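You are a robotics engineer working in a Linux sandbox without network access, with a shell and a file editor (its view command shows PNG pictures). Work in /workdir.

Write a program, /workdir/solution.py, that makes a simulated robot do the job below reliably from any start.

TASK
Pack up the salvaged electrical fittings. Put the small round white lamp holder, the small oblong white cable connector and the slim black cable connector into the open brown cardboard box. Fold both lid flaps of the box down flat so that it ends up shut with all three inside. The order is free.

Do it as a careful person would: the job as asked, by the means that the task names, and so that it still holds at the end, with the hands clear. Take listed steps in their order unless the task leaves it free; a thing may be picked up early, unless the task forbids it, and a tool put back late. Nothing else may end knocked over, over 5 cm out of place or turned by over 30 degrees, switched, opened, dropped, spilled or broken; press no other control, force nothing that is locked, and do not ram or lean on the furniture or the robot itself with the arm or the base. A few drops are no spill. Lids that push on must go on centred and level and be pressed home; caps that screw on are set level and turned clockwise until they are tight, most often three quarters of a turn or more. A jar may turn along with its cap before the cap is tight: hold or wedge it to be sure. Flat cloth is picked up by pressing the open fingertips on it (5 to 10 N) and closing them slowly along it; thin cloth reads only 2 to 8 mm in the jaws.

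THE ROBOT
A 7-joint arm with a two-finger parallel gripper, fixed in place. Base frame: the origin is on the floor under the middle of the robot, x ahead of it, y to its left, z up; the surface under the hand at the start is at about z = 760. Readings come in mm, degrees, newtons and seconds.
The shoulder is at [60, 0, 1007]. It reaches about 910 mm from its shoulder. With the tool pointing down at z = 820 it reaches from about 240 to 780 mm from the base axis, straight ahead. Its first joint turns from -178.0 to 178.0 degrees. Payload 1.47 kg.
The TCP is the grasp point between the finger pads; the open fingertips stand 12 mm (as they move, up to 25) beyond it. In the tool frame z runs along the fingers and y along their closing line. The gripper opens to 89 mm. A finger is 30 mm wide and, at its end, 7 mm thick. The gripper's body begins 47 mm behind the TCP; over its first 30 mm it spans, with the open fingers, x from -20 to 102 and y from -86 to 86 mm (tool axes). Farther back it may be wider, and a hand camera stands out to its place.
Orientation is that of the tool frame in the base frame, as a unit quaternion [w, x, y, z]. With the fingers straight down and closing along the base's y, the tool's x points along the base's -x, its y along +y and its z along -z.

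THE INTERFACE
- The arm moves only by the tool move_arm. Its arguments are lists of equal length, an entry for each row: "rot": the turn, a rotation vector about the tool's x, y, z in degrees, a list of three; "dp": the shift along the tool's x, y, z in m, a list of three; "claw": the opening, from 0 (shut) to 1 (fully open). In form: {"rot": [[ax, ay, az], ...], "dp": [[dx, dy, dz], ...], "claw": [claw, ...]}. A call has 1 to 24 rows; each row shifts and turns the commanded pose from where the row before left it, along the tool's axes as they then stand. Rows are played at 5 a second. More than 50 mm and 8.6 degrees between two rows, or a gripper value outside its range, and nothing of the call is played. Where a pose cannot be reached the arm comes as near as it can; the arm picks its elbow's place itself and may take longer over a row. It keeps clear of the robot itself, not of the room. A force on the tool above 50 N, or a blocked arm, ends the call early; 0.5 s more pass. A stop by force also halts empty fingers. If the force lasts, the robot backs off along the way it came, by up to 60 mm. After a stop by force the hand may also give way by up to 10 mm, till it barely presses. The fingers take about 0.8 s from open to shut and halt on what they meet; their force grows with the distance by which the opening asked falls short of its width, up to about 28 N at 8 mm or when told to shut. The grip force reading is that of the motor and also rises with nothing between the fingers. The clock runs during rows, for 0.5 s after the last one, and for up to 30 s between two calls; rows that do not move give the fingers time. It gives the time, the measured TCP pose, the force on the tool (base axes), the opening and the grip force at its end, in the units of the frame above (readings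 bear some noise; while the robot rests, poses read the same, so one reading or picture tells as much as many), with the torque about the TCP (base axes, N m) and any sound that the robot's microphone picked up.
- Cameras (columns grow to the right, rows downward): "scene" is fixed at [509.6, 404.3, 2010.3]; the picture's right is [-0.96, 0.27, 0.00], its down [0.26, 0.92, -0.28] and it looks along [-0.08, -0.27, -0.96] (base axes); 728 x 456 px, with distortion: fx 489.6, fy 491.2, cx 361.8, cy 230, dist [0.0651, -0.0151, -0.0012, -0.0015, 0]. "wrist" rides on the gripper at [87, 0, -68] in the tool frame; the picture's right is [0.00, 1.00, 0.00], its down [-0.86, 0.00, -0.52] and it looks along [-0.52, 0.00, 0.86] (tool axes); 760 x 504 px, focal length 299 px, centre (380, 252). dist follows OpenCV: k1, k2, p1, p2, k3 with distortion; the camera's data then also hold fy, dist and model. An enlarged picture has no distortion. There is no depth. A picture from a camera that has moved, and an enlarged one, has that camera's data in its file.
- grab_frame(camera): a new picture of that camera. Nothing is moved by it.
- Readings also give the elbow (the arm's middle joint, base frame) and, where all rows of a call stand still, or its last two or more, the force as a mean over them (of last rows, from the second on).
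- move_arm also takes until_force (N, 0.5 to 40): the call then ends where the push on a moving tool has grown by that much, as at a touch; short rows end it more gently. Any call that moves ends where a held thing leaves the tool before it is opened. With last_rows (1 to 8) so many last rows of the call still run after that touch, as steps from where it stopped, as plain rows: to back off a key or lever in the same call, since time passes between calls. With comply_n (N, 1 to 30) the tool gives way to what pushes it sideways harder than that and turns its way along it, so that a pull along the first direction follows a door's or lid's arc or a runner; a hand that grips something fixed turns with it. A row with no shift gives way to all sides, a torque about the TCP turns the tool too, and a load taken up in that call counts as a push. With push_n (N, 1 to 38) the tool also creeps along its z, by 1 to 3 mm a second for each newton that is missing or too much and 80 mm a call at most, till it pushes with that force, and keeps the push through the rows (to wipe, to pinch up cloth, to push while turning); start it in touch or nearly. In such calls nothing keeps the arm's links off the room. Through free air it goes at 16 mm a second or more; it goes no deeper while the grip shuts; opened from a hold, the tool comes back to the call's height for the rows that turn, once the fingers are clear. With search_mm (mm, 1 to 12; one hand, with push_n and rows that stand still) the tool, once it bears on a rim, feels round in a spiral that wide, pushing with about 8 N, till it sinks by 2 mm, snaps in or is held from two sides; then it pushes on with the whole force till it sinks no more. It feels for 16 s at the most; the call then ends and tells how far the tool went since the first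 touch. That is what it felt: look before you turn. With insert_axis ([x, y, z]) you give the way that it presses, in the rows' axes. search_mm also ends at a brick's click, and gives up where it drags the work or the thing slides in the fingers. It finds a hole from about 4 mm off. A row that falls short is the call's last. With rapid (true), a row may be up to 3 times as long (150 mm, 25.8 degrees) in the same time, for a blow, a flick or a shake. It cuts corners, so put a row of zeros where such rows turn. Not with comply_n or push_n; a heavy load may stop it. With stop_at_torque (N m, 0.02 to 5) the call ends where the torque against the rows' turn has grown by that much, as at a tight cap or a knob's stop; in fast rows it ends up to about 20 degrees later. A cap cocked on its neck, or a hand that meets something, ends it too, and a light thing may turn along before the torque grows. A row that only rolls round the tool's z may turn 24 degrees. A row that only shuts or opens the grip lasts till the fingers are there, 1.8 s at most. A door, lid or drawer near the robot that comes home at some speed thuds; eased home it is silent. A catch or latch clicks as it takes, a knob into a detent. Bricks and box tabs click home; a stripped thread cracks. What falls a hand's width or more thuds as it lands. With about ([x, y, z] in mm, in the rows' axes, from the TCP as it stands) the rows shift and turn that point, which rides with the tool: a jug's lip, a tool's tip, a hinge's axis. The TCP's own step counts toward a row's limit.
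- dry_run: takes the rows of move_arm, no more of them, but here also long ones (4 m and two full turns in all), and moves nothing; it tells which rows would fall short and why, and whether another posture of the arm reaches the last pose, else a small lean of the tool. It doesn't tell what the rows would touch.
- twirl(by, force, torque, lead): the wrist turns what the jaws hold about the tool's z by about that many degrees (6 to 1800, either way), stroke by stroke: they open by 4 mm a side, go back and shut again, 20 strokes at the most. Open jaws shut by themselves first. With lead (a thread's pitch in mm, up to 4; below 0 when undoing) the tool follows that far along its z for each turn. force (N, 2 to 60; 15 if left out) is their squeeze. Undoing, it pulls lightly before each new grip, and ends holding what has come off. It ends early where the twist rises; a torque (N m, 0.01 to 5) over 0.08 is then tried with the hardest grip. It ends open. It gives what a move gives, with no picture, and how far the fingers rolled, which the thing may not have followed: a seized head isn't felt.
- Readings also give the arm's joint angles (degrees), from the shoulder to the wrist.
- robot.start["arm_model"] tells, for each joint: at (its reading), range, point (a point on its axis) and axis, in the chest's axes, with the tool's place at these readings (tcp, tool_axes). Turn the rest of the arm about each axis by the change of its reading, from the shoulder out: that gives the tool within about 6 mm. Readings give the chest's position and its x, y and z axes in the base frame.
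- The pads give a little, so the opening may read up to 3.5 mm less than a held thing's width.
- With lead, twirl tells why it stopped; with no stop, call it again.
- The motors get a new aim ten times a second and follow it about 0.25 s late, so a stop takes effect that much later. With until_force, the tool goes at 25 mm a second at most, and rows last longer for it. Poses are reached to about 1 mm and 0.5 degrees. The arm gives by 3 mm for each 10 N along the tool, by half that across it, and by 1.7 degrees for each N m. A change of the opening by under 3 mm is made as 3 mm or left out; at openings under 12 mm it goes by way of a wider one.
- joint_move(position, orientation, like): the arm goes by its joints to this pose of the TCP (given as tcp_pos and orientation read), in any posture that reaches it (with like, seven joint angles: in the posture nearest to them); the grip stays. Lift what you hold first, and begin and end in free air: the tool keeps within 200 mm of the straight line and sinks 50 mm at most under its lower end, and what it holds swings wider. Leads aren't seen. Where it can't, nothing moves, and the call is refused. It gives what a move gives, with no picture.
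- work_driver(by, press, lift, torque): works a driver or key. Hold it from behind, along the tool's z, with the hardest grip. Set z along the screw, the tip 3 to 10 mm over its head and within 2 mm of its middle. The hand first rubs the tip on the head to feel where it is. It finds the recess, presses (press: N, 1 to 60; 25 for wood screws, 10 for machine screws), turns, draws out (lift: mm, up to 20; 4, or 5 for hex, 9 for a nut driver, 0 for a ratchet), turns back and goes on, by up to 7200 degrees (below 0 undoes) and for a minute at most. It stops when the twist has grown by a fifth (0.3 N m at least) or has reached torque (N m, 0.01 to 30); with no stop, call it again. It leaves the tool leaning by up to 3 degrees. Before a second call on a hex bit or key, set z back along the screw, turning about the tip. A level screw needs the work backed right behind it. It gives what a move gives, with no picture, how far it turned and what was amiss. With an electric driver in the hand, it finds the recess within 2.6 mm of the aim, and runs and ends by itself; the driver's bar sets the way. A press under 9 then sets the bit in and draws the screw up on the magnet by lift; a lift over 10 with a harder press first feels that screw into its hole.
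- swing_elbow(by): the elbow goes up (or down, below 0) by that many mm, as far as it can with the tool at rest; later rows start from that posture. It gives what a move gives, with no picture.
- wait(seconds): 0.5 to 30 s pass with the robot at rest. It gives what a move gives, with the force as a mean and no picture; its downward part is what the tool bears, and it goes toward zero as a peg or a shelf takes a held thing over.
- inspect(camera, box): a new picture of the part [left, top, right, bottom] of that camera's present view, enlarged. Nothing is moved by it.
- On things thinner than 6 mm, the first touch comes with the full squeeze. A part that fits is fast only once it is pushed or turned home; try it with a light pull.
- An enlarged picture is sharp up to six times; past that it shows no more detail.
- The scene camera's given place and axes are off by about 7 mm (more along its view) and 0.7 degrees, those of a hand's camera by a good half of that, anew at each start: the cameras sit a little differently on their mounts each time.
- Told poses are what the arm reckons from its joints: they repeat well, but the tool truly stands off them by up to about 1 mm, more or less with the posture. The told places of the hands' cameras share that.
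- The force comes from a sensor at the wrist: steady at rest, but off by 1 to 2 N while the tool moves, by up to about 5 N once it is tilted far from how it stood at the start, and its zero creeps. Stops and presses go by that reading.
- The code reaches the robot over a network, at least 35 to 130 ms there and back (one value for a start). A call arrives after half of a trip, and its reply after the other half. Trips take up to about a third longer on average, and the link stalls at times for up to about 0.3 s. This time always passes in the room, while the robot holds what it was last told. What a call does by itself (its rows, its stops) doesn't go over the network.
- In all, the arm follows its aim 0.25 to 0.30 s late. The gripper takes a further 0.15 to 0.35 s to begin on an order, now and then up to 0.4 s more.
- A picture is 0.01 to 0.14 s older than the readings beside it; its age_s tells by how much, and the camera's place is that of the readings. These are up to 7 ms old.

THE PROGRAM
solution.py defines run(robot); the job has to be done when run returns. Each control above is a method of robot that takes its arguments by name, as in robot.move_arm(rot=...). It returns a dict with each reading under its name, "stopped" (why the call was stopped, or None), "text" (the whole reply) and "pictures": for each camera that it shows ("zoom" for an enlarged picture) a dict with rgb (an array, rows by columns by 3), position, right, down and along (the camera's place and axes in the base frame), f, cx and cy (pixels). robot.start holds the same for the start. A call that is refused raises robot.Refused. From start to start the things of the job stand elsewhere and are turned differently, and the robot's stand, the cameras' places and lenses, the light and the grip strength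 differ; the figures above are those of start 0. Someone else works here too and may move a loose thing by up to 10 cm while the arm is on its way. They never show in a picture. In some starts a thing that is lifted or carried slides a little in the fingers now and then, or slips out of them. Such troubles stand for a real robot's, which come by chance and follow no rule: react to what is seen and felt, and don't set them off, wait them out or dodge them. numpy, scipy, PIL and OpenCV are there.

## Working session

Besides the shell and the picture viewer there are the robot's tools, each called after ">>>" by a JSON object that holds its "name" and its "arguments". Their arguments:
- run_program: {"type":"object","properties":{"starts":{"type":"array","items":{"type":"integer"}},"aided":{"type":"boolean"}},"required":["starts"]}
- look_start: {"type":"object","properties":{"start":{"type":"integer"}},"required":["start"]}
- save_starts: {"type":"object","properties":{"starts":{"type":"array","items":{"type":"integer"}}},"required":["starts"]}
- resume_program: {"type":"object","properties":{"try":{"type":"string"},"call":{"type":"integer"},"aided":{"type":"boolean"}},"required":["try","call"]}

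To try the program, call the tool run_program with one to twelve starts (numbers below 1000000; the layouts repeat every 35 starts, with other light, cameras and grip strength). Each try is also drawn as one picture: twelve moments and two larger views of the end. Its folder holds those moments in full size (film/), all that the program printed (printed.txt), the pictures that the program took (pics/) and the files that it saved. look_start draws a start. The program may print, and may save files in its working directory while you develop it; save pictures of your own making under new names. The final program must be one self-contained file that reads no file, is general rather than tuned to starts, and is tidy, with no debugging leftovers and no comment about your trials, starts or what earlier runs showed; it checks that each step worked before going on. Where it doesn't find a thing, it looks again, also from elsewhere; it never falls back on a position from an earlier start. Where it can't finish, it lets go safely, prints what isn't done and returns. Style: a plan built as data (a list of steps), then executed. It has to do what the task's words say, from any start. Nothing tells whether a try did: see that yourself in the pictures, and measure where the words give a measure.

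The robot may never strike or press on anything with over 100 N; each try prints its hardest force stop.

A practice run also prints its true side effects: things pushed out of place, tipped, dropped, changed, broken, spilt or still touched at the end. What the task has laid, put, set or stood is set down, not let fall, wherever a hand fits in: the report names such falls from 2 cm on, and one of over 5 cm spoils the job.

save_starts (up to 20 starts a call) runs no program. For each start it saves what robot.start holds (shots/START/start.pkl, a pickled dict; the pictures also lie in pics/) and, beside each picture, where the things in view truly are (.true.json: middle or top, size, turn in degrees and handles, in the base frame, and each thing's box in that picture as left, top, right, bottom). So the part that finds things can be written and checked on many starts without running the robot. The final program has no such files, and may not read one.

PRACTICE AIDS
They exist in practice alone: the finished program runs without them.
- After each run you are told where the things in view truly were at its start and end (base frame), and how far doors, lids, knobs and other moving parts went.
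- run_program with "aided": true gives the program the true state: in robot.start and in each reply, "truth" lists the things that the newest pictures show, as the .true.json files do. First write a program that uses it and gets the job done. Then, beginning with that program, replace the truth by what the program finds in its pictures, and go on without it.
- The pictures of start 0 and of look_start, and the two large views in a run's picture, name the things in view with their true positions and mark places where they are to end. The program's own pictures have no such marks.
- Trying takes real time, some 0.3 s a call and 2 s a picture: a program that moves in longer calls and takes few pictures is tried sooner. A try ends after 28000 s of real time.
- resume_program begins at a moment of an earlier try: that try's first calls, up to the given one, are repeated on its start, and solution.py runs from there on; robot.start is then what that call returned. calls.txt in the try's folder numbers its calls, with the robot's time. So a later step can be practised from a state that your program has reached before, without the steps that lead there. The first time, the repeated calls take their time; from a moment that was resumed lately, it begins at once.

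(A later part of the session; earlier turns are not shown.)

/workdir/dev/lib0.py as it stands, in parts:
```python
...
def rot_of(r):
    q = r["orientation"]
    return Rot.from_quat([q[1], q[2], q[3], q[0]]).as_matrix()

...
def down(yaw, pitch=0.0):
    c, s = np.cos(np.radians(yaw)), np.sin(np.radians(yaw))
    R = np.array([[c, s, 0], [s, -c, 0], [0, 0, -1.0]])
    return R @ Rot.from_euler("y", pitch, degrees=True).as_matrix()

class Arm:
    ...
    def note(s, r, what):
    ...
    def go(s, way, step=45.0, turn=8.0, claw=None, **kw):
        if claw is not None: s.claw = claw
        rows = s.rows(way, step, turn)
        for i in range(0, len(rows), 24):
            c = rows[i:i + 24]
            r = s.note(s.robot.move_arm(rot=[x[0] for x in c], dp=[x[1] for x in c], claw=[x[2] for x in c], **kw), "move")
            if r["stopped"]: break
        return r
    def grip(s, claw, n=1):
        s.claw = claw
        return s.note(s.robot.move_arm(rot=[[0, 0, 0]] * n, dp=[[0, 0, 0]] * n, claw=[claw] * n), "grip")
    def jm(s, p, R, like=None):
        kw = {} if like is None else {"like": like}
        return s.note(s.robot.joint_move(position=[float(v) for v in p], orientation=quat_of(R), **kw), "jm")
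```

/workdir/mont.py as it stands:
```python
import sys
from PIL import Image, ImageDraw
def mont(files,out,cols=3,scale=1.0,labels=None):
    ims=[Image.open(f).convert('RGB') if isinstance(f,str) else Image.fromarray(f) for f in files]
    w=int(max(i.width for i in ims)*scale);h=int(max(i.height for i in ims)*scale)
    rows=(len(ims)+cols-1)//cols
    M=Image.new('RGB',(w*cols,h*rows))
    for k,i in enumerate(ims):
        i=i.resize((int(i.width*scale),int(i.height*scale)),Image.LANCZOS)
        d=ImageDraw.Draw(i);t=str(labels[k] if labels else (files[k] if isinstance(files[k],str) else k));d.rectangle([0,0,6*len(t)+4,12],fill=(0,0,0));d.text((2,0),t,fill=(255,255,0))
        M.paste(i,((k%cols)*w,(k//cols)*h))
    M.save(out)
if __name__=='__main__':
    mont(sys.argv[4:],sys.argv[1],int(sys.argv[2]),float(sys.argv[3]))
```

>>> {"name": "run_program", "arguments": {"starts": [3], "aided": true}}

```text
start 3: the program ran to its end; ended at 48 s after 45 calls; force stops 0; side effects: none; picture: runs/004_start3/film.png
truly, at the start (base frame, mm): white lamp holder middle [499.0, 227.0, 772.0], turned 126.0 degrees; cardboard box top [660.0, -130.0, 764.0], turned 0.0 degrees; white cable connector middle [361.0, 382.0, 769.0], turned 155.0 degrees; black cable connector middle [496.0, 296.0, 767.0], turned -23.0 degrees; back box flap middle [660.0, -26.0, 1025.0], turned to 100.0 degrees (shut 0.0, open 150.0); front box flap middle [660.0, -234.0, 1025.0], turned to 100.0 degrees (shut 0.0, open 150.0)
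truly, at the end (base frame, mm): white lamp holder middle [499.0, 227.0, 772.0], turned 126.0 degrees; white cable connector middle [361.0, 382.0, 769.0], turned 155.0 degrees; black cable connector middle [496.0, 296.0, 767.0], turned -23.0 degrees; back box flap middle [660.0, -81.0, 981.0], turned to -0.0 degrees (shut 0.0, open 150.0); front box flap middle [660.0, -179.0, 981.0], turned to -0.0 degrees (shut 0.0, open 150.0); cardboard box middle [660.0, -130.0, 869.0], turned 0.0 degrees; spindle lock button middle [439.0, -179.0, 844.0], slid to -0.0 (shut 0.0, open 3.0); bench grinder switch middle [441.0, -326.0, 888.0], turned to 0.0 degrees (shut 0.0, open 60.0); drill chuck middle [471.0, -71.0, 790.0], turned to 0.0 degrees (shut 0.0, open 360.0); drill torque collar middle [468.0, -37.0, 790.0], turned to 0.0 degrees (shut 0.0, open 120.0); spare grinding disc middle [600.0, -140.0, 767.0], turned 7.0 degrees; angle grinder switch middle [358.0, -130.0, 817.0], slid to -0.0 (shut 0.0, open 9.0); drill direction switch middle [445.0, 32.0, 809.0], slid to 0.0 (shut 0.0, open 5.0); angle grinder middle [346.0, -217.0, 806.0], turned -90.0 degrees; grinding disc middle [443.0, -176.0, 767.0], turned to -0.0 degrees (shut 0.0, open 360.0); drill trigger middle [419.0, 16.0, 793.0], slid to -0.0 (shut 0.0, open 8.0)
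truly, parts that move: back box flap turns from 0 (shut) to 150 (open) degrees: 100 at the start, -0 to 100 on the way, -0 at the end; front box flap turns from 0 (shut) to 150 (open) degrees: 100 at the start, -0 to 100 on the way, -0 at the end; spindle lock button slides from 0 (shut) to 3 (open) mm: -0 at the start, -0 to -0 on the way, -0 at the end; bench grinder switch turns from 0 (shut) to 60 (open) degrees: 0 at the start, 0 to 0 on the way, 0 at the end; drill chuck turns from 0 (shut) to 360 (open) degrees: 0 at the start, 0 to 0 on the way, 0 at the end; drill torque collar turns from 0 (shut) to 120 (open) degrees: 0 at the start, 0 to 0 on the way, 0 at the end; angle grinder switch slides from 0 (shut) to 9 (open) mm: -0 at the start, -0 to -0 on the way, -0 at the end; drill direction switch slides from 0 (shut) to 5 (open) mm: 0 at the start, 0 to 0 on the way, 0 at the end
ded pose now lies on the row's line, as far along as the tool got
    extra {'heard': 'thud', 'stopped in row 1': "the force on the tool changed by as much as was asked; the commanded pose now lies on the row's line, as far along as the tool got"}
     flaps -0.0 100.0
23 move 25.5 [619.3, -99.2, 1117.5] F [-0.2, 0.1, 0.0] T [-0.01, -0.02, 0.0] w 0.0 22.1 J [-6, 22, -6, 64, 2, 94, -11] 
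     flaps -0.0 100.0
25 wait 29.2 [619.3, -99.1, 1117.0] F [0.0, 0.2, -0.1] T [-0.02, 0.0, -0.01] w 0.0 22.8 J [-6, 22, -6, 64, 2, 94, -11] 
    extra {'mean force': [-0.2, 0.05, -0.06]}
     flaps -0.0 100.0
27 move 30.9 [619.6, -254.7, 1123.6] F [0.0, -0.5, 0.0] T [0.08, 0.0, 0.0] w 0.0 22.6 J [-23, 47, -6, 21, 5, 112, -26] 
    extra {'out of reach, approached as far as the arm can': 'row 4 (row 4: the arm is stretched; short by 15.0 mm and 0.0 degrees)'}
28 move 32.9 [620.2, -233.2, 1070.3] F [0.0, 0.1, 0.0] T [-0.02, 0.0, 0.0] w 0.0 22.7 J [-21, 29, -3, 61, 1, 90, -23] 
     flaps -0.0 84.3
30 move 34.7 [620.2, -211.2, 1069.3] F [0.1, -0.5, 0.0] T [0.09, 0.02, 0.0] w 0.0 22.2 J [-19, 27, -2, 65, 1, 89, -22] 
     flaps -0.0 68.0
32 move 36.4 [619.7, -185.1, 1056.9] F [-0.2, -0.1, -0.2] T [0.02, -0.03, 0.01] w 0.0 22.4 J [-17, 24, -2, 71, 1, 85, -19] 
     flaps -0.0 47.2
34 move 38.2 [620.1, -167.8, 1036.0] F [0.3, -0.2, -0.1] T [0.03, 0.04, 0.0] w 0.0 22.6 J [-16, 22, -1, 76, 0, 82, -17] 
     flaps -0.0 25.1
36 move 39.9 [620.2, -160.9, 1019.8] F [-0.2, -0.2, -0.2] T [0.04, -0.04, 0.0] w 0.0 22.6 J [-15, 21, -1, 80, 0, 78, -17] 
     flaps -0.0 10.5
38 move 41.6 [620.2, -161.3, 1006.9] F [-0.1, -0.1, 0.5] T [0.03, 0.05, 0.0] w 0.0 21.7 J [-15, 21, -1, 82, 0, 76, -16] stopped in row 1: the force on the tool changed by as much as was asked; the commanded pose now lies on the row's line, as far along as the tool got
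    extra {'heard': 'thud', 'stopped in row 1': "the force on the tool changed by as much as was asked; the commanded pose now lies on the row's line, as far along as the tool got"}
     flaps -0.0 -0.0
40 move 42.9 [620.3, -159.9, 1116.4] F [-0.1, 0.1, -0.7] T [-0.02, -0.01, 0.01] w 0.0 22.4 J [-15, 26, -1, 58, 0, 96, -16] 
     flaps -0.0 -0.0
42 wait 46.6 [620.2, -160.0, 1116.9] F [-0.5, -0.1, -0.3] T [0.02, -0.08, 0.0] w 0.0 23.1 J [-15, 26, -1, 58, 0, 96, -16] 
    extra {'mean force': [-0.52, 0.02, -0.3]}
     flaps -0.0 -0.0
44 move 47.7 [560.2, -131.1, 1149.5] F [-0.1, -0.8, -0.7] T [0.07, -0.01, -0.02] w 0.0 23.2 J [-13, 24, -1, 54, -2, 112, -14]
```

```bash
cd /workdir; head -58 runs/004_start3/printed.txt | grep -v -E "switch|drill|button|grinder" | cut -c1-330; ls runs/004_start3/pics | grep png | tr '\n' ' '
```

```text
0 start 0.0 [320.2, -12.3, 1257.8] F [0.0, 0.0, 0.0] T [0.0, 0.0, 0.0] w 88.8 0.0 J [-91, -48, 32, 90, 30, 129, 132] 
1 jm 3.7 [560.0, -129.8, 1149.8] F [0.0, 0.4, -0.1] T [-0.05, 0.0, 0.0] w 88.8 0.0 J [-9, 24, -7, 54, 0, 112, -15] 
[[ 0.98519733 -0.00182107 -0.17141445]
 [-0.00216527 -0.999996   -0.00182107]
 [-0.17141045  0.00216527 -0.98519733]]
{'name': 'white lamp holder', 'centre': [499.0, 227.0, 772.0], 'size': [41.0, 41.0, 24.0], 'yaw': 126.0, 'tilt': 0, 'foot_top_z': [760.0, 784.0]}
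{'name': 'cardboard box', 'centre': [660.0, -130.0, 869.0], 'size': [252.0, 190.0, 218.0], 'yaw': 0.0, 'tilt': 0, 'foot_top_z': [760.0, 978.0]}
{'name': 'white cable connector', 'centre': [361.0, 382.0, 769.0], 'size': [22.0, 63.0, 18.0], 'yaw': 155.0, 'tilt': 0, 'foot_top_z': [760.0, 778.0]}
{'name': 'black cable connector', 'centre': [496.0, 296.0, 767.0], 'size': [62.0, 18.0, 14.0], 'yaw': -23.0, 'tilt': 0, 'foot_top_z': [760.0, 774.0]}
{'name': 'back box flap', 'centre': [660.0, -26.0, 1025.0], 'handles': [[660.0, -18.0, 1067.0]], 'moves': 'turns', 'axis': [-1.0, 0.0, 0.0], 'pivot': [660.0, -35.0, 980.0], 'now': 100.0, 'shut_open': [0.0, 150.0]}
{'name': 'front box flap', 'centre': [660.0, -234.0, 1025.0], 'handles': [[660.0, -242.0, 1067.0]], 'moves': 'turns', 'axis': [1.0, 0.0, 0.0], 'pivot': [660.0, -225.0, 980.0], 'now': 100.0, 'shut_open': [0.0, 150.0]}
{'name': 'spare grinding disc', 'centre': [600.0, -140.0, 767.0], 'size': [115.0, 109.0, 6.0], 'yaw': 7.0, 'tilt': 0, 'foot_top_z': [764.0, 770.0]}
{'name': 'grinding disc', 'centre': [443.0, -176.0, 767.0], 'moves': 'turns', 'axis': [0.0, 0.0, -1.0], 'pivot': [443.0, -176.0, 768.0], 'now': -0.0, 'shut_open': [0.0, 360.0]}
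3 grip 5.6 [560.0, -129.6, 1149.7] F [-0.2, 0.4, -0.1] T [-0.07, -0.03, 0.01] w 0.0 22.1 J [-9, 24, -7, 54, 0, 112, -16] 
    extra {'mean force': [-0.06, 0.36, -0.03]}
4 move 7.6 [619.6, 10.2, 1053.1] F [-0.1, 0.4, 0.0] T [-0.05, -0.02, 0.01] w 0.0 22.9 J [2, 17, -2, 81, 1, 82, 0] 
5 move 9.2 [619.7, -26.8, 1070.7] F [0.1, 0.1, -0.2] T [-0.01, 0.0, 0.0] w 0.0 22.7 J [0, 17, -3, 78, 1, 84, -3] 
     flaps 83.8 100.0
7 move 11.0 [620.2, -49.5, 1068.1] F [-0.1, 0.2, -0.2] T [-0.03, -0.02, 0.0] w 0.0 21.9 J [-2, 17, -4, 78, 1, 84, -6] 
     flaps 66.7 100.0
9 move 11.9 [620.2, -25.7, 1070.7] F [0.2, 0.1, 0.2] T [-0.01, 0.04, 0.0] w 0.0 22.2 J [0, 17, -3, 78, 1, 84, -3] 
10 wait 14.0 [620.3, -25.4, 1070.6] F [-0.1, -0.3, 0.1] T [0.04, -0.02, -0.01] w 0.0 22.7 J [0, 17, -3, 78, 1, 84, -3] 
    extra {'mean force': [-0.09, -0.32, 0.2]}
     flaps 66.7 100.0
12 move 15.7 [619.4, -75.4, 1057.2] F [0.0, -0.2, -0.3] T [0.03, -0.01, 0.0] w 0.0 22.6 J [-4, 18, -5, 79, 2, 83, -8] 
     flaps 46.3 100.0
14 move 17.4 [620.5, -92.6, 1035.9] F [0.2, -0.3, 0.0] T [0.04, 0.02, 0.0] w 0.0 22.6 J [-5, 18, -5, 82, 2, 79, -11] 
     flaps 24.6 100.0
16 move 18.6 [619.6, -79.0, 1053.7] F [0.2, 0.1, -0.4] T [-0.01, 0.03, 0.0] w 0.0 22.3 J [-4, 18, -5, 80, 2, 82, -9] 
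17 wait 20.7 [619.7, -78.8, 1053.7] F [-0.1, 0.1, -0.2] T [-0.01, -0.02, -0.01] w 0.0 22.4 J [-4, 18, -5, 80, 2, 82, -9] 
    extra {'mean force': [-0.02, 0.03, -0.23]}
     flaps 24.6 100.0
19 move 22.4 [619.6, -99.1, 1019.4] F [0.0, 0.0, 0.0] T [0.01, 0.0, 0.0] w 0.0 23.2 J [-6, 18, -6, 85, 2, 77, -11] 
     flaps 9.9 100.0
21 move 24.0 [620.3, -99.0, 1007.0] F [-0.1, 0.1, 0.2] T [-0.01, -0.02, 0.0] w 0.0 22.0 J [-6, 19, -5, 86, 2, 75, -11] stopped in row 1: the force on the tool changed by as much as was asked; the commanded pose now lies on the row's line, as far along as the tool got
    extra {'heard': 'thud', 'stopped in row 1': "the force on the tool changed by as much as was asked; the commanded pose now lies on the row's line, as far along as the tool got"}
     flaps -0.0 100.0
23 move 25.5 [619.3, -99.2, 1117.5] F [-0.2, 0.1, 0.0] T [-0.01, -0.02, 0.0] w 0.0 22.1 J [-6, 22, -6, 64, 2, 94, -11] 
     flaps -0.0 100.0
25 wait 29.2 [619.3, -99.1, 1117.0] F [0.0, 0.2, -0.1] T [-0.02, 0.0, -0.01] w 0.0 22.8 J [-6, 22, -6, 64, 2, 94, -11] 
    extra {'mean force': [-0.2, 0.05, -0.06]}
     flaps -0.0 100.0
27 move 30.9 [619.6, -254.7, 1123.6] F [0.0, -0.5, 0.0] T [0.08, 0.0, 0.0] w 0.0 22.6 J [-23, 47, -6, 21, 5, 112, -26] 
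    extra {'out of reach, approached as far as the arm can': 'row 4 (row 4: the arm is stretched; short by 15.0 mm and 0.0 degrees)'}
28 move 32.9 [620.2, -233.2, 1070.3] F [0.0, 0.1, 0.0] T [-0.02, 0.0, 0.0] w 0.0 22.7 J [-21, 29, -3, 61, 1, 90, -23] 
     flaps -0.0 84.3
30 move 34.7 [620.2, -211.2, 1069.3] F [0.1, -0.5, 0.0] T [0.09, 0.02, 0.0] w 0.0 22.2 J [-19, 27, -2, 65, 1, 89, -22] 
     flaps -0.0 68.0
32 move 36.4 [619.7, -185.1, 1056.9] F [-0.2, -0.1, -0.2] T [0.02, -0.03, 0.01] w 0.0 22.4 J [-17, 24, -2, 71, 1, 85, -19] 
     flaps -0.0 47.2
34 move 38.2 [620.1, -167.8, 1036.0] F [0.3, -0.2, -0.1] T [0.03, 0.04, 0.0] w 0.0 22.6 J [-16, 22, -1, 76, 0, 82, -17] 
000_scene.png 000_wrist.png 002_wrist.png 007_scene.png 009_scene.png 012_scene.png 014_scene.png 016_scene.png 019_scene.png 021_scene.png 023_scene.png 025_scene.png 027_scene.png 030_scene.png 032_scene.png 034_scene.png 036_scene.png 038_scene.png 040_scene.png 042_scene.png 044_scene.png 046_wrist.png 
```

```bash
cd /workdir; R=runs/004_start3/pics; F=($(ls $R/*.png)); python3 mont.py viz/a.png 2 1 ${F[2]} ${F[-1]} ${F[4]} ${F[-3]}
```

```text
(no output)
```

View /workdir/viz/a.png

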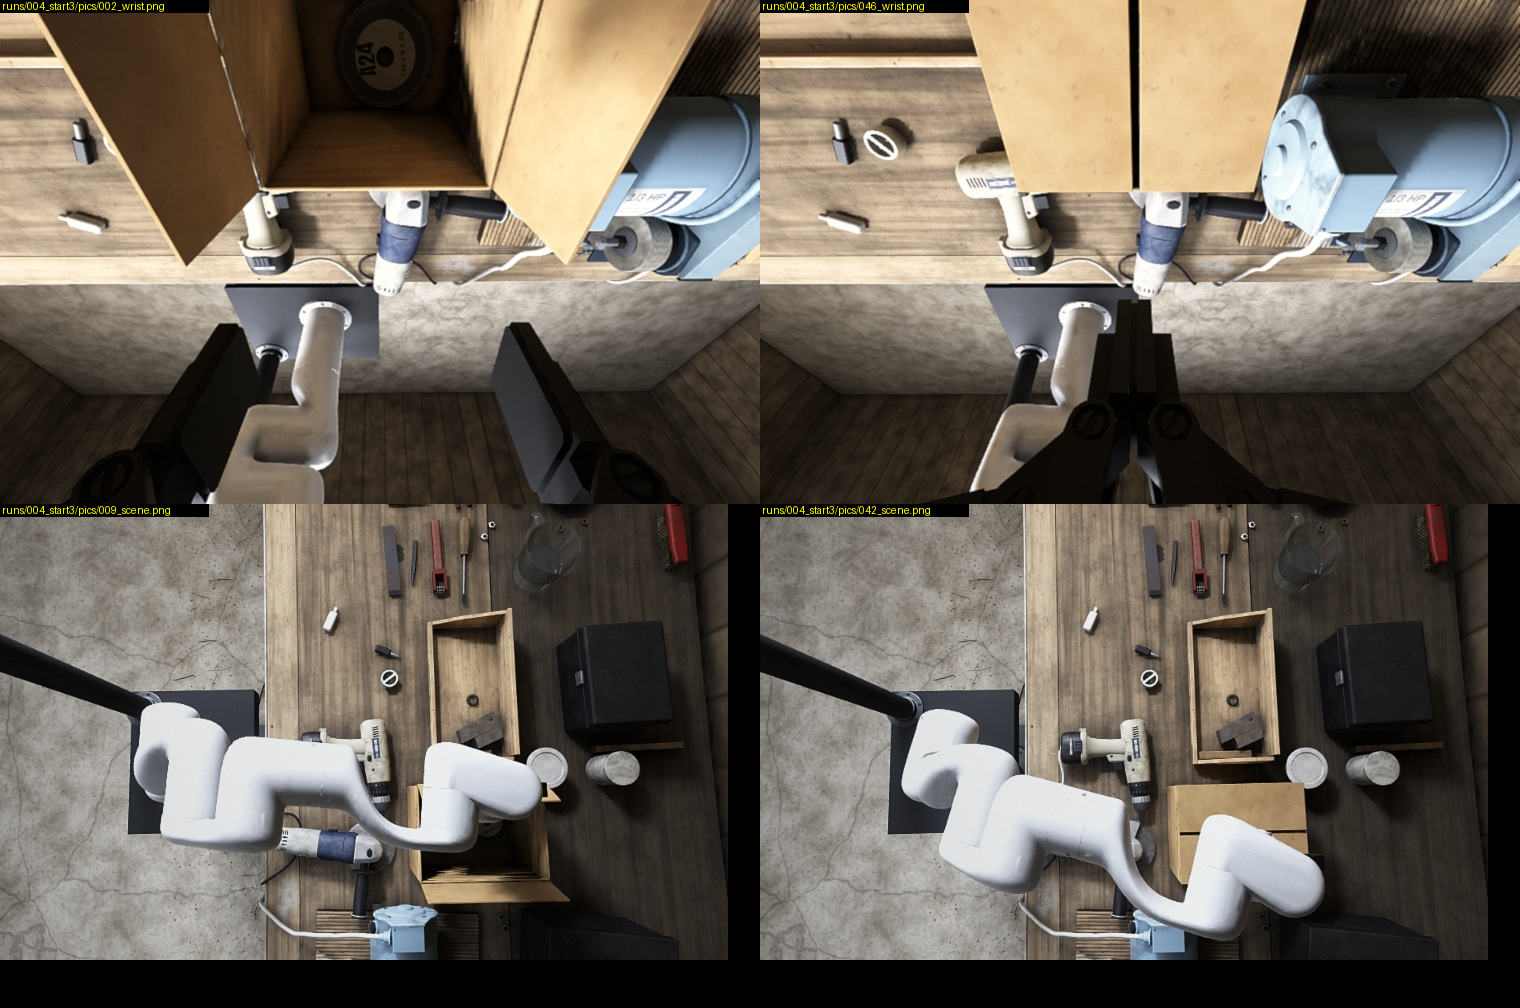

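```bash
cd /workdir; cat dev/lib0.py > solution.py; cat >> solution.py <<'E'

def run(robot):
    a = Arm(robot)
    cam = robot.start["pictures"]["scene"]
    log = []
    def shot(c, half):
        d = np.array(c) - cam["position"]
        z = d @ cam["along"]
        u, v = cam["cx"] + cam["f"] * (d @ cam["right"]) / z, cam["cy"] + cam["f"] * (d @ cam["down"]) / z
        h = half * cam["f"] / z
        r = robot.inspect(camera="scene", box=[int(max(0, u - h * 1.6)), int(max(0, v - h)), int(min(728, u + h * 1.6)), int(min(456, v + h))])
        log.append(({k: v for k, v in a.r.items() if k not in ("pictures", "truth")}, r["pictures"]["zoom"]))
    a.jm([600, -40, 1200], down(0, -90), like=[0, -30, 0, 100, 0, 150, 0])
    shot(a.p - [120, 0, 0], 150)
    a.grip(0.55); shot(a.p - [90, 0, 0], 100)
    a.grip(0.25); shot(a.p - [90, 0, 0], 100)
    a.go([(a.p, a.R @ Rot.from_euler("z", 90, degrees=True).as_matrix())]); shot(a.p - [120, 0, 0], 150)
    R = Rot.from_euler("x", 90, degrees=True).as_matrix() @ down(0)
    try:
        a.jm([520, 200, 1150], R); shot(a.p - [70, 160, 0], 190)
    except robot.Refused as e: print(e)
    R = Rot.from_euler("x", -90, degrees=True).as_matrix() @ down(0)
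    try:
        a.jm([520, -230, 1200], R); shot(a.p - [70, -160, 0], 190)
    except robot.Refused as e: print(e)
    a.jm([520, 130, 1000], down(0), like=[0, 0, 0, 90, 0, 90, 0]); shot(a.p + [-70, 0, 247], 130)
    for p in ([650, 130, 930], [480, 400, 900], [480, 100, 900], [650, 450, 930]):
        a.go([(p, down(0, -20))]); a.note(robot.grab_frame(camera="scene"), "pic");  a.note(robot.grab_frame(camera="wrist"), "pic")
    for t in a.truth.values():
        if "size" in t: print(t["name"], t.get("centre"), t["size"], t["yaw"])
    pickle.dump((log, robot.start["arm_model"]), open("log.pkl", "wb"))
E
```

```text
(no output)
```

>>> {"name": "run_program", "arguments": {"starts": [3], "aided": true}}

```text
start 3: the program crashed; ended at 0 s after 1 calls; force stops 0; side effects: none; picture: runs/005_start3/film.png
truly, at the start (base frame, mm): white lamp holder middle [499.0, 227.0, 772.0], turned 126.0 degrees; cardboard box top [660.0, -130.0, 764.0], turned 0.0 degrees; white cable connector middle [361.0, 382.0, 769.0], turned 155.0 degrees; black cable connector middle [496.0, 296.0, 767.0], turned -23.0 degrees; back box flap middle [660.0, -26.0, 1025.0], turned to 100.0 degrees (shut 0.0, open 150.0); front box flap middle [660.0, -234.0, 1025.0], turned to 100.0 degrees (shut 0.0, open 150.0)
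truly, at the end (base frame, mm): white lamp holder middle [499.0, 227.0, 772.0], turned 126.0 degrees; cardboard box top [660.0, -130.0, 764.0], turned 0.0 degrees; white cable connector middle [361.0, 382.0, 769.0], turned 155.0 degrees; black cable connector middle [496.0, 296.0, 767.0], turned -23.0 degrees; back box flap middle [660.0, -26.0, 1025.0], turned to 100.0 degrees (shut 0.0, open 150.0); front box flap middle [660.0, -234.0, 1025.0], turned to 100.0 degrees (shut 0.0, open 150.0)
truly, parts that move: back box flap turns from 0 (shut) to 150 (open) degrees: 100 at the start, 100 to 100 on the way, 100 at the end; front box flap turns from 0 (shut) to 150 (open) degrees: 100 at the start, 100 to 100 on the way, 100 at the end
0 start 0.0 [320.2, -12.3, 1257.8] F [0.0, 0.0, 0.0] T [0.0, 0.0, 0.0] w 88.8 0.0 J [-91, -48, 32, 90, 30, 129, 132] 
Traceback (most recent call last):
  File "solution.py", line 76, in run
    a.jm([600, -40, 1200], down(0, -90), like=[0, -30, 0, 100, 0, 150, 0])
    ~~~~^^^^^^^^^^^^^^^^^^^^^^^^^^^^^^^^^^^^^^^^^^^^^^^^^^^^^^^^^^^^^^^^^^
  File "solution.py", line 63, in jm
    return s.note(s.robot.joint_move(position=[float(v) for v in p], orientation=quat_of(R), **kw), "jm")
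                  ~~~~~~~~~~~~~~~~~~^^^^^^^^^^^^^^^^^^^^^^^^^^^^^^^^^^^^^^^^^^^^^^^^^^^^^^^^^^^^^^
Refused: it found no way there; nothing moved
```

```bash
cd /workdir; python3 - <<'E'
s=open('solution.py').read()
s=s.replace("    a.jm([600, -40, 1200], down(0, -90), like=[0, -30, 0, 100, 0, 150, 0])\n","    a.jm([450, -40, 1150], down(0), like=[0, 0, 0, 90, 0, 90, 0])\n    a.go([([620, -40, 1330], down(0, -90))])\n")
open('solution.py','w').write(s)
E
```

```text
(no output)
```

>>> {"name": "run_program", "arguments": {"starts": [3], "aided": true}}

```text
start 3: the program ran to its end; ended at 32 s after 27 calls; force stops 0; side effects: none; picture: runs/006_start3/film.png
truly, at the start (base frame, mm): white lamp holder middle [499.0, 227.0, 772.0], turned 126.0 degrees; cardboard box top [660.0, -130.0, 764.0], turned 0.0 degrees; white cable connector middle [361.0, 382.0, 769.0], turned 155.0 degrees; black cable connector middle [496.0, 296.0, 767.0], turned -23.0 degrees; back box flap middle [660.0, -26.0, 1025.0], turned to 100.0 degrees (shut 0.0, open 150.0); front box flap middle [660.0, -234.0, 1025.0], turned to 100.0 degrees (shut 0.0, open 150.0)
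truly, at the end (base frame, mm): white lamp holder middle [499.0, 227.0, 772.0], turned 126.0 degrees; cardboard box top [660.0, -130.0, 764.0], turned 0.0 degrees; white cable connector middle [361.0, 382.0, 769.0], turned 155.0 degrees; black cable connector middle [496.0, 296.0, 767.0], turned -23.0 degrees; back box flap middle [660.0, 5.0, 1003.0], turned to 148.3 degrees (shut 0.0, open 150.0); front box flap middle [660.0, -234.0, 1025.0], turned to 100.0 degrees (shut 0.0, open 150.0); wooden crate middle [685.0, 188.0, 819.0], turned -90.0 degrees; steel ring middle [700.0, 170.0, 774.0], turned -90.0 degrees; wheel dresser middle [630.0, 534.0, 771.0], turned -88.0 degrees; blunt centre punch middle [570.0, 521.0, 765.0], turned -96.0 degrees; burred flat bar middle [515.0, 530.0, 764.0], turned -86.0 degrees; notched steel block middle [709.0, 93.0, 789.0], turned -90.0 degrees; worn screwdriver middle [695.0, 521.0, 772.0], turned -93.0 degrees; water jug middle [860.0, 500.0, 832.0], turned 110.0 degrees; nut middle [750.0, 585.0, 764.0], turned -65.0 degrees; drill direction switch middle [445.0, 32.0, 809.0], slid to 0.0 (shut 0.0, open 5.0)
truly, parts that move: back box flap turns from 0 (shut) to 150 (open) degrees: 100 at the start, 100 to 148.3 on the way, 148.3 at the end; front box flap turns from 0 (shut) to 150 (open) degrees: 100 at the start, 100 to 100 on the way, 100 at the end; spindle lock button slides from 0 (shut) to 3 (open) mm: -0 at the start, -0 to -0 on the way, -0 at the end; drill direction switch slides from 0 (shut) to 5 (open) mm: 0 at the start, 0 to 0 on the way, 0 at the end; angle grinder switch slides from 0 (shut) to 9 (open) mm: -0 at the start, -0 to -0 on the way, -0 at the end; drill torque collar turns from 0 (shut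) to 120 (open) degrees: 0 at the start, 0 to 0 on the way, 0 at the end; drill chuck turns from 0 (shut) to 360 (open) degrees: 0 at the start, 0 to 0 on the way, 0 at the end; drill trigger slides from 0 (shut) to 8 (open) mm: -0 at the start, -0 to -0 on the way, -0 at the end
-4, 31, 1, 33, -3, 140, -5] 
    extra {'mean force': [-0.04, -0.13, -0.3]}
4 grip 8.0 [494.5, -40.2, 1198.3] F [-0.1, 0.1, -0.5] T [-0.04, 0.0, 0.0] w 22.0 0.1 J [-4, 31, 1, 33, -3, 140, -5] 
    extra {'mean force': [-0.01, -0.17, -0.31]}
5 move 11.1 [494.9, -39.9, 1198.3] F [-0.4, 0.0, -0.3] T [0.0, -0.04, -0.01] w 22.0 0.0 J [3, 31, -16, 33, 5, 140, 80] 
6 jm 14.2 [519.6, 200.1, 1149.5] F [-0.3, -0.2, 0.4] T [-0.05, -0.01, -0.07] w 22.0 0.1 J [-6, 2, -1, 119, 87, 96, -31] 
7 jm 18.5 [520.0, -229.5, 1200.0] F [-0.3, -0.7, -0.3] T [-0.07, 0.0, 0.09] w 22.0 0.0 J [-6, -1, 9, 115, -89, 92, 24] 
8 jm 21.3 [519.9, 130.6, 999.5] F [0.2, -0.3, -0.1] T [0.05, 0.04, 0.0] w 22.0 0.0 J [1, 1, 15, 111, 0, 69, 16] 
9 move 23.7 [650.1, 129.6, 932.4] F [-0.1, 0.1, -0.2] T [-0.03, -0.01, 0.0] w 22.0 0.0 J [6, 54, 12, 41, -4, 105, 14] 
12 move 26.9 [480.9, 398.4, 898.5] F [-0.2, -0.5, 0.3] T [0.06, -0.05, -0.02] w 22.0 0.2 J [26, 40, 19, 73, 2, 84, 42] 
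15 move 29.3 [480.1, 99.8, 901.5] F [0.2, -0.3, 0.2] T [0.03, 0.0, -0.02] w 22.0 0.0 J [2, 12, 10, 111, 2, 76, 11] 
18 move 31.7 [590.8, 330.8, 918.2] F [-0.1, -0.4, -0.3] T [0.05, -0.01, -0.02] w 22.0 0.2 J [25, 66, 13, 22, -2, 110, 32] 
    extra {'out of reach, approached as far as the arm can': 'row 6 (row 6: the arm is stretched; short by 4.0 mm and 0.0 degrees)'}
white lamp holder [499.0, 227.0, 772.0] [41.0, 41.0, 24.0] 126.0
cardboard box None [236.0, 174.0] 0.0
white cable connector [361.0, 382.0, 769.0] [22.0, 63.0, 18.0] 155.0
black cable connector [496.0, 296.0, 767.0] [62.0, 18.0, 14.0] -23.0
electric drill [392.0, 50.0, 797.0] [149.0, 208.0, 74.0] -90.0
angle grinder [346.0, -217.0, 806.0] [210.0, 247.0, 91.0] -90.0
wooden crate [685.0, 188.0, 819.0] [344.0, 180.0, 118.0] -90.0
steel ring [700.0, 170.0, 774.0] [35.0, 35.0, 11.0] -90.0
notched steel block [709.0, 93.0, 789.0] [88.0, 105.0, 37.0] -90.0
wooden batten [673.0, 36.0, 781.0] [19.0, 125.0, 22.0] -90.0
bench grinder [494.0, -467.0, 862.0] [358.0, 385.0, 204.0] -90.0
spare grinding disc [600.0, -140.0, 767.0] [115.0, 109.0, 6.0] 7.0
flanged hub [845.0, -1.0, 800.0] [94.0, 94.0, 80.0] -90.0
burred flat bar [515.0, 530.0, 764.0] [180.0, 30.0, 8.0] -86.0
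blunt centre punch [570.0, 521.0, 765.0] [117.0, 11.0, 11.0] -96.0
wheel dresser [630.0, 534.0, 771.0] [192.0, 34.0, 22.0] -88.0
worn screwdriver [695.0, 521.0, 772.0] [217.0, 26.0, 25.0] -93.0
nut [750.0, 585.0, 764.0] [19.0, 16.0, 8.0] -65.0
water jug [860.0, 500.0, 832.0] [173.0, 120.0, 145.0] 110.0
```

```bash
cd /workdir; R=runs/006_start3; head -12 $R/printed.txt | cut -c1-200; cat > /tmp/v.py <<'E'
import pickle,numpy as np,cv2,sys
sys.path.insert(0,'/workdir'); sys.path.insert(0,'/workdir/dev')
from mont import mont
from lib0 import rot_of
log,model=pickle.load(open('runs/006_start3/log.pkl','rb'))
ims=[]
for k,(r,p) in enumerate(log):
    R=rot_of(r);t=np.array(r['tcp_pos'])
    view=p['position']-t; view/=np.linalg.norm(view)
    print(k,np.round(R.T@view,2),r['joint angles'])
    ims.append(p['rgb'])
mont(ims,'viz/a.png',3,0.8)
E
python3 /tmp/v.py
```

```text
0 start 0.0 [320.2, -12.3, 1257.8] F [0.0, 0.0, 0.0] T [0.0, 0.0, 0.0] w 88.8 0.0 J [-91, -48, 32, 90, 30, 129, 132] 
1 jm 3.5 [450.1, -39.8, 1149.2] F [-0.1, -0.5, 0.2] T [0.07, -0.02, 0.01] w 88.8 0.0 J [-6, -14, 0, 102, 0, 93, -6] 
2 move 5.1 [494.6, -40.2, 1198.3] F [-0.3, -0.1, 0.0] T [0.0, -0.04, -0.01] w 88.8 0.0 J [-4, 30, 1, 33, -3, 140, -5] 
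    extra {'out of reach, approached as far as the arm can': 'row 4 (row 4: the arm is stretched; short by 17.0 mm and 6.0 degrees)'}
3 grip 6.6 [494.4, -40.2, 1198.3] F [0.1, -0.2, -0.3] T [0.02, 0.02, -0.01] w 48.9 0.0 J [-4, 31, 1, 33, -3, 140, -5] 
    extra {'mean force': [-0.04, -0.13, -0.3]}
4 grip 8.0 [494.5, -40.2, 1198.3] F [-0.1, 0.1, -0.5] T [-0.04, 0.0, 0.0] w 22.0 0.1 J [-4, 31, 1, 33, -3, 140, -5] 
    extra {'mean force': [-0.01, -0.17, -0.31]}
5 move 11.1 [494.9, -39.9, 1198.3] F [-0.4, 0.0, -0.3] T [0.0, -0.04, -0.01] w 22.0 0.0 J [3, 31, -16, 33, 5, 140, 80] 
6 jm 14.2 [519.6, 200.1, 1149.5] F [-0.3, -0.2, 0.4] T [-0.05, -0.01, -0.07] w 22.0 0.1 J [-6, 2, -1, 119, 87, 96, -31] 
7 jm 18.5 [520.0, -229.5, 1200.0] F [-0.3, -0.7, -0.3] T [-0.07, 0.0, 0.09] w 22.0 0.0 J [-6, -1, 9, 115, -89, 92, 24] 
8 jm 21.3 [519.9, 130.6, 999.5] F [0.2, -0.3, -0.1] T [0.05, 0.04, 0.0] w 22.0 0.0 J [1, 1, 15, 111, 0, 69, 16] 
0 [-0.49  0.   -0.87] [-4.5, 30.5, 1.0, 33.1, -2.9, 140.2, -5.3]
1 [-0.49  0.   -0.87] [-4.5, 30.6, 1.0, 32.9, -2.9, 140.3, -5.3]
2 [-0.49  0.   -0.87] [-4.5, 30.6, 1.0, 32.9, -2.9, 140.3, -5.3]
3 [ 0.01  0.49 -0.87] [2.6, 31.1, -16.0, 32.8, 4.6, 140.3, 80.4]
4 [-0.11 -0.96 -0.27] [-6.1, 2.3, -0.7, 118.6, 86.6, 96.1, -31.0]
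5 [-0.12  0.97 -0.23] [-6.4, -1.0, 8.9, 115.1, -88.7, 92.2, 23.9]
6 [-0.1   0.17 -0.98] [1.4, 0.6, 14.6, 110.9, -0.2, 68.6, 15.9]
```

View /workdir/viz/a.png

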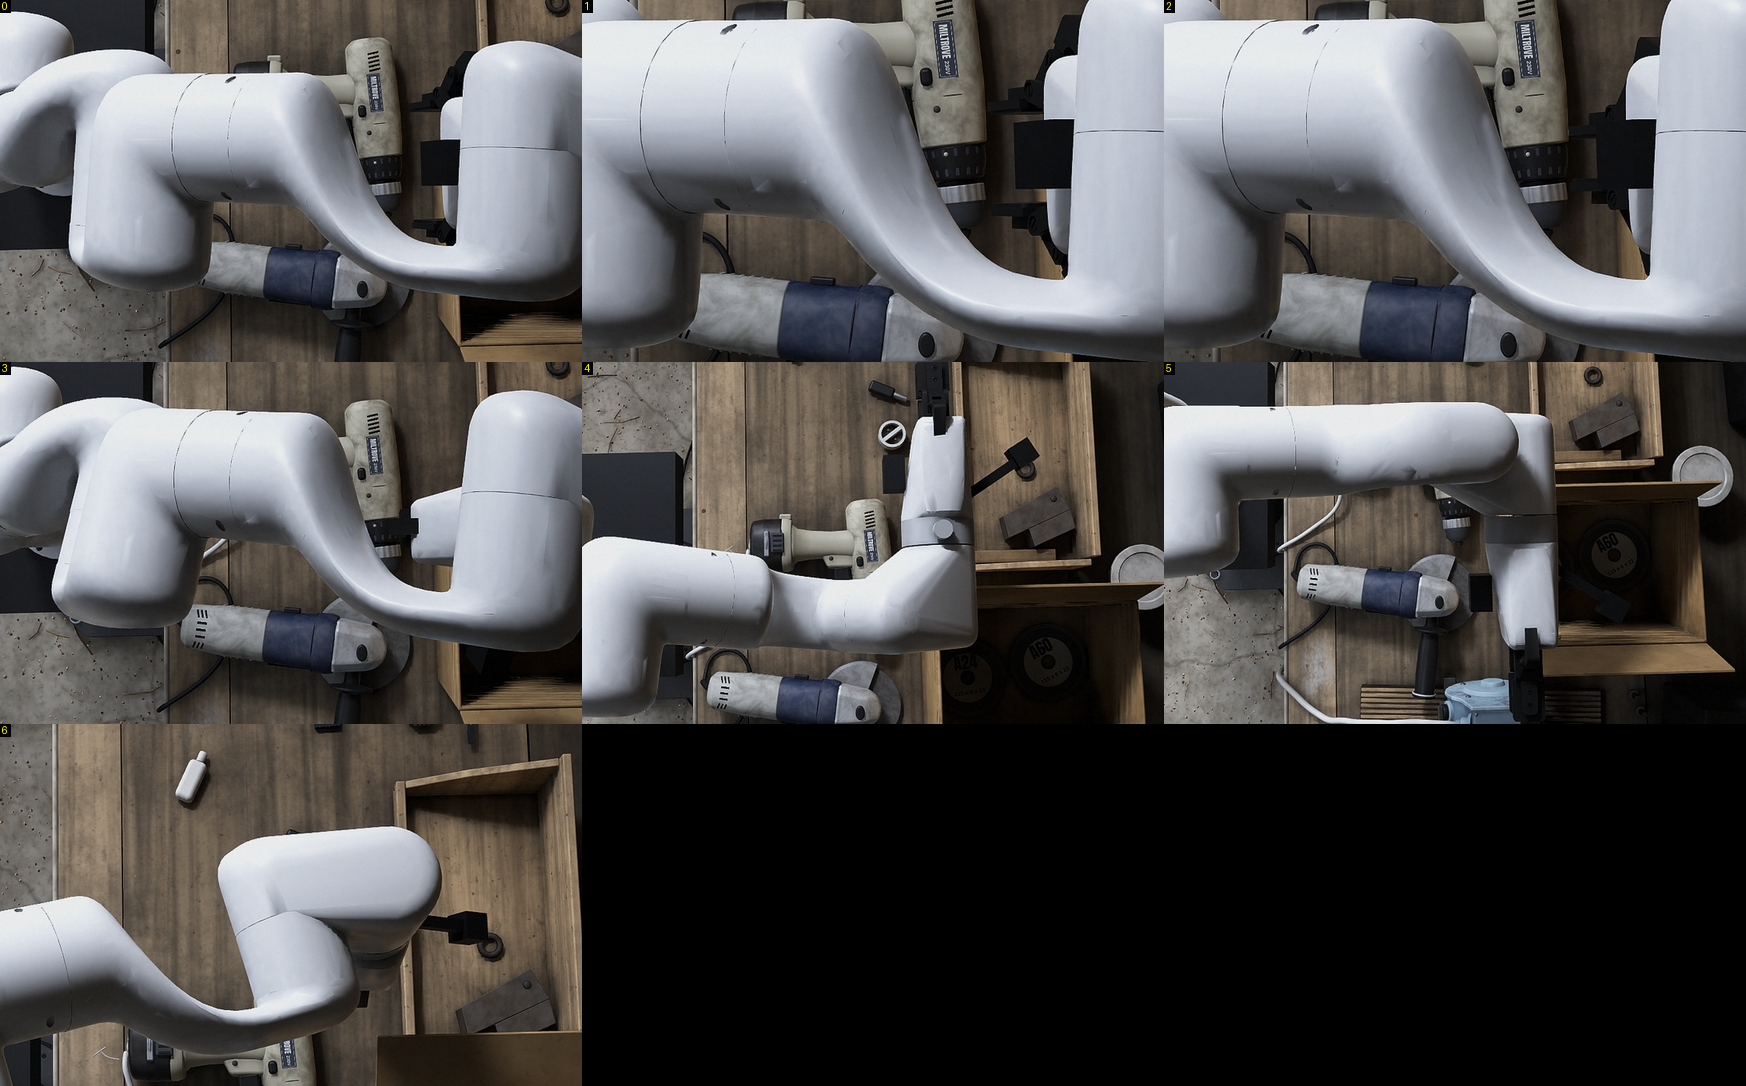

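```bash
cd /workdir; python3 - <<'E'
s=open('solution.py').read()
a=s.index("    a.go([([620, -40, 1330]"); b=s.index("    pickle.dump")
s=s[:a]+'''    R = Rot.from_euler("x", 90, degrees=True).as_matrix() @ down(0)
    a.jm([420, 130, 1280], R); a.grip(0.25); shot(a.p - [0, 90, 0], 130)
    a.go([(a.p, a.R @ Rot.from_euler("z", 90, degrees=True).as_matrix())]); shot(a.p - [0, 90, 0], 130)
    a.grip(0.62); shot(a.p - [0, 90, 0], 130)
    a.grip(1.0); shot(a.p - [0, 90, 0], 130)
    a.go([([420, 200, 1280], R)]); shot(a.p - [120, 220, 0], 170)
    R = Rot.from_euler("x", -90, degrees=True).as_matrix() @ down(0)
    a.jm([450, -290, 1280], R); shot(a.p - [120, -220, 0], 170)
    a.jm([500, -40, 1120], down(0), like=[0, 0, 0, 90, 0, 90, 0]); shot(a.p + [-120, 0, 247], 130)
'''+s[b:]
open('solution.py','w').write(s)
E
```

```text
(no output)
```

>>> {"name": "run_program", "arguments": {"starts": [3]}}

```text
start 3: the program ran to its end; ended at 24 s after 16 calls; force stops 0; side effects: none; picture: runs/007_start3/film.png
truly, at the start (base frame, mm): white lamp holder middle [499.0, 227.0, 772.0], turned 126.0 degrees; cardboard box top [660.0, -130.0, 764.0], turned 0.0 degrees; white cable connector middle [361.0, 382.0, 769.0], turned 155.0 degrees; black cable connector middle [496.0, 296.0, 767.0], turned -23.0 degrees; back box flap middle [660.0, -26.0, 1025.0], turned to 100.0 degrees (shut 0.0, open 150.0); front box flap middle [660.0, -234.0, 1025.0], turned to 100.0 degrees (shut 0.0, open 150.0)
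truly, at the end (base frame, mm): white lamp holder middle [499.0, 227.0, 772.0], turned 126.0 degrees; cardboard box top [660.0, -130.0, 764.0], turned 0.0 degrees; white cable connector middle [361.0, 382.0, 769.0], turned 155.0 degrees; black cable connector middle [496.0, 296.0, 767.0], turned -23.0 degrees; back box flap middle [660.0, -26.0, 1025.0], turned to 100.0 degrees (shut 0.0, open 150.0); front box flap middle [660.0, -234.0, 1025.0], turned to 100.0 degrees (shut 0.0, open 150.0); spindle lock button middle [439.0, -179.0, 844.0], slid to -0.0 (shut 0.0, open 3.0); cardboard box middle [660.0, -130.0, 869.0], turned 0.0 degrees; drill torque collar middle [468.0, -37.0, 790.0], turned to 0.0 degrees (shut 0.0, open 120.0); drill chuck middle [471.0, -71.0, 790.0], turned to 0.0 degrees (shut 0.0, open 360.0); drill trigger middle [419.0, 16.0, 793.0], slid to -0.0 (shut 0.0, open 8.0); angle grinder switch middle [358.0, -130.0, 817.0], slid to -0.0 (shut 0.0, open 9.0); electric drill middle [392.0, 50.0, 797.0], turned -90.0 degrees; angle grinder middle [346.0, -217.0, 806.0], turned -90.0 degrees; bench grinder switch middle [441.0, -326.0, 888.0], turned to 0.0 degrees (shut 0.0, open 60.0); spare grinding disc middle [600.0, -140.0, 767.0], turned 7.0 degrees
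truly, parts that move: back box flap turns from 0 (shut) to 150 (open) degrees: 100 at the start, 100 to 100 on the way, 100 at the end; front box flap turns from 0 (shut) to 150 (open) degrees: 100 at the start, 100 to 100 on the way, 100 at the end; spindle lock button slides from 0 (shut) to 3 (open) mm: -0 at the start, -0 to -0 on the way, -0 at the end; drill direction switch slides from 0 (shut) to 5 (open) mm: 0 at the start, 0 to 0 on the way, 0 at the end; angle grinder switch slides from 0 (shut) to 9 (open) mm: -0 at the start, -0 to -0 on the way, -0 at the end; drill torque collar turns from 0 (shut) to 120 (open) degrees: 0 at the start, 0 to 0 on the way, 0 at the end; drill chuck turns from 0 (shut) to 360 (open) degrees: 0 at the start, 0 to 0 on the way, 0 at the end; drill trigger slides from 0 (shut) to 8 (open) mm: -0 at the start, -0 to -0 on the way, -0 at the end
0 start 0.0 [320.2, -12.3, 1257.8] F [0.0, 0.0, 0.0] T [0.0, 0.0, 0.0] w 88.8 0.0 J [-91, -48, 32, 90, 30, 129, 132] 
1 jm 3.5 [450.1, -39.8, 1149.2] F [-0.1, -0.5, 0.2] T [0.07, -0.02, 0.01] w 88.8 0.0 J [-6, -14, 0, 102, 0, 93, -6] 
2 jm 5.9 [420.2, 130.1, 1280.6] F [-0.3, 0.1, -0.2] T [0.04, -0.02, -0.07] w 88.8 0.0 J [-1, -19, -17, 122, 81, 105, -14] 
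3 grip 7.5 [420.3, 130.1, 1280.3] F [-0.3, 0.1, 0.0] T [0.02, -0.01, -0.07] w 22.4 0.0 J [-1, -19, -17, 122, 81, 105, -14] 
    extra {'mean force': [-0.25, 0.15, -0.06]}
4 move 10.7 [420.4, 129.9, 1279.8] F [-0.5, 0.4, 0.2] T [0.0, -0.01, -0.11] w 22.4 0.1 J [-2, -19, -16, 122, 81, 106, 76] 
5 grip 12.2 [420.4, 129.8, 1279.7] F [-0.3, 0.6, 0.1] T [-0.01, -0.01, -0.07] w 55.6 0.2 J [-2, -19, -16, 122, 81, 106, 76] 
    extra {'mean force': [-0.3, 0.48, 0.2]}
6 grip 13.7 [420.4, 129.8, 1279.7] F [-0.1, 0.5, 0.3] T [-0.02, -0.01, -0.04] w 88.3 0.1 J [-2, -19, -16, 122, 81, 106, 76] 
    extra {'mean force': [-0.29, 0.45, 0.19]}
7 move 16.8 [420.0, 200.1, 1279.4] F [-0.3, -0.1, 0.3] T [-0.02, -0.01, -0.06] w 88.3 0.0 J [4, -22, -10, 125, 85, 95, -13] 
8 jm 21.1 [449.5, -290.3, 1280.0] F [-0.2, -1.0, -0.2] T [-0.06, 0.0, 0.05] w 88.3 0.0 J [-36, -18, 22, 120, -86, 74, 13] 
9 jm 23.7 [500.3, -40.2, 1120.1] F [0.0, -0.1, -0.2] T [0.02, -0.02, 0.0] w 88.3 0.0 J [-8, -6, 2, 98, 0, 88, -5]
```

```bash
cd /workdir; cat > /tmp/v.py <<'E'
import pickle,numpy as np,cv2,sys
sys.path.insert(0,'/workdir'); sys.path.insert(0,'/workdir/dev')
from mont import mont
from lib0 import rot_of
log,model=pickle.load(open('runs/007_start3/log.pkl','rb'))
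def rect(p,o,eu,ev,ur,vr,s):
    U,V=np.meshgrid(np.arange(ur[0],ur[1],1/s),np.arange(vr[0],vr[1],1/s))
    P=o+U[...,None]*eu+V[...,None]*ev-p['position']
    z=P@p['along']
    im=cv2.remap(p['rgb'],(p['cx']+p['f']*(P@p['right'])/z).astype('f4'),(p['cy']+p['f']*(P@p['down'])/z).astype('f4'),cv2.INTER_LINEAR)
    im=(255*(im/255.)**0.6).astype('u1')
    for u in range(-400,400,20):
        x=int((u-ur[0])*s); 
        if 0<=x<im.shape[1]: im[::2,x]=(0,255,0) if u%100 else (255,0,0); cv2.putText(im,str(u),(x+1,24),0,0.35,(255,255,0))
        y=int((u-vr[0])*s)
        if 0<=y<im.shape[0]: im[y,::2]=(0,255,0) if u%100 else (255,0,0); cv2.putText(im,str(u),(0,y-1),0,0.35,(255,255,0))
    return im
ims=[]
for k,(r,p) in enumerate(log):
    R=rot_of(r);t=np.array(r['tcp_pos'])
    view=p['position']-t; view/=np.linalg.norm(view)
    print(k,np.round(R.T@view,2),r['joint angles'])
    if k==0: ims.append(rect(p,t,R[:,0],R[:,2],(-120,130),(-200,40),2.4))
    if k in(1,2): ims.append(rect(p,t,R[:,1],R[:,2],(-120,130),(-200,40),2.4))
    if k in (4,5): ims.append(rect(p,t,np.array([1,0,0]),R[:,2],(-300,60),(-380,-40),1.67))
    if k==6: ims.append(rect(p,t+[0,0,247],R[:,0],R[:,1],(-300,60),(-140,200),1.67))
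mont(ims,'viz/a.png',3,1)
E
python3 /tmp/v.py
```

```text
0 [ 0.   -0.97 -0.23] [-0.8, -19.3, -17.0, 121.6, 80.7, 105.2, -13.7]
1 [-0.97 -0.   -0.23] [-2.4, -19.3, -15.8, 121.8, 81.0, 105.6, 76.3]
2 [-0.97 -0.   -0.23] [-2.4, -19.3, -15.8, 121.8, 81.0, 105.6, 76.2]
3 [-0.97 -0.   -0.23] [-2.4, -19.3, -15.8, 121.8, 81.0, 105.6, 76.2]
4 [ 0.   -0.95 -0.32] [3.5, -22.2, -9.8, 124.9, 85.1, 94.9, -13.0]
5 [-0.04  0.95 -0.32] [-35.7, -18.2, 22.5, 120.0, -86.5, 74.5, 13.3]
6 [-0.09  0.   -1.  ] [-7.9, -6.0, 2.5, 98.4, 0.2, 87.8, -5.4]
```

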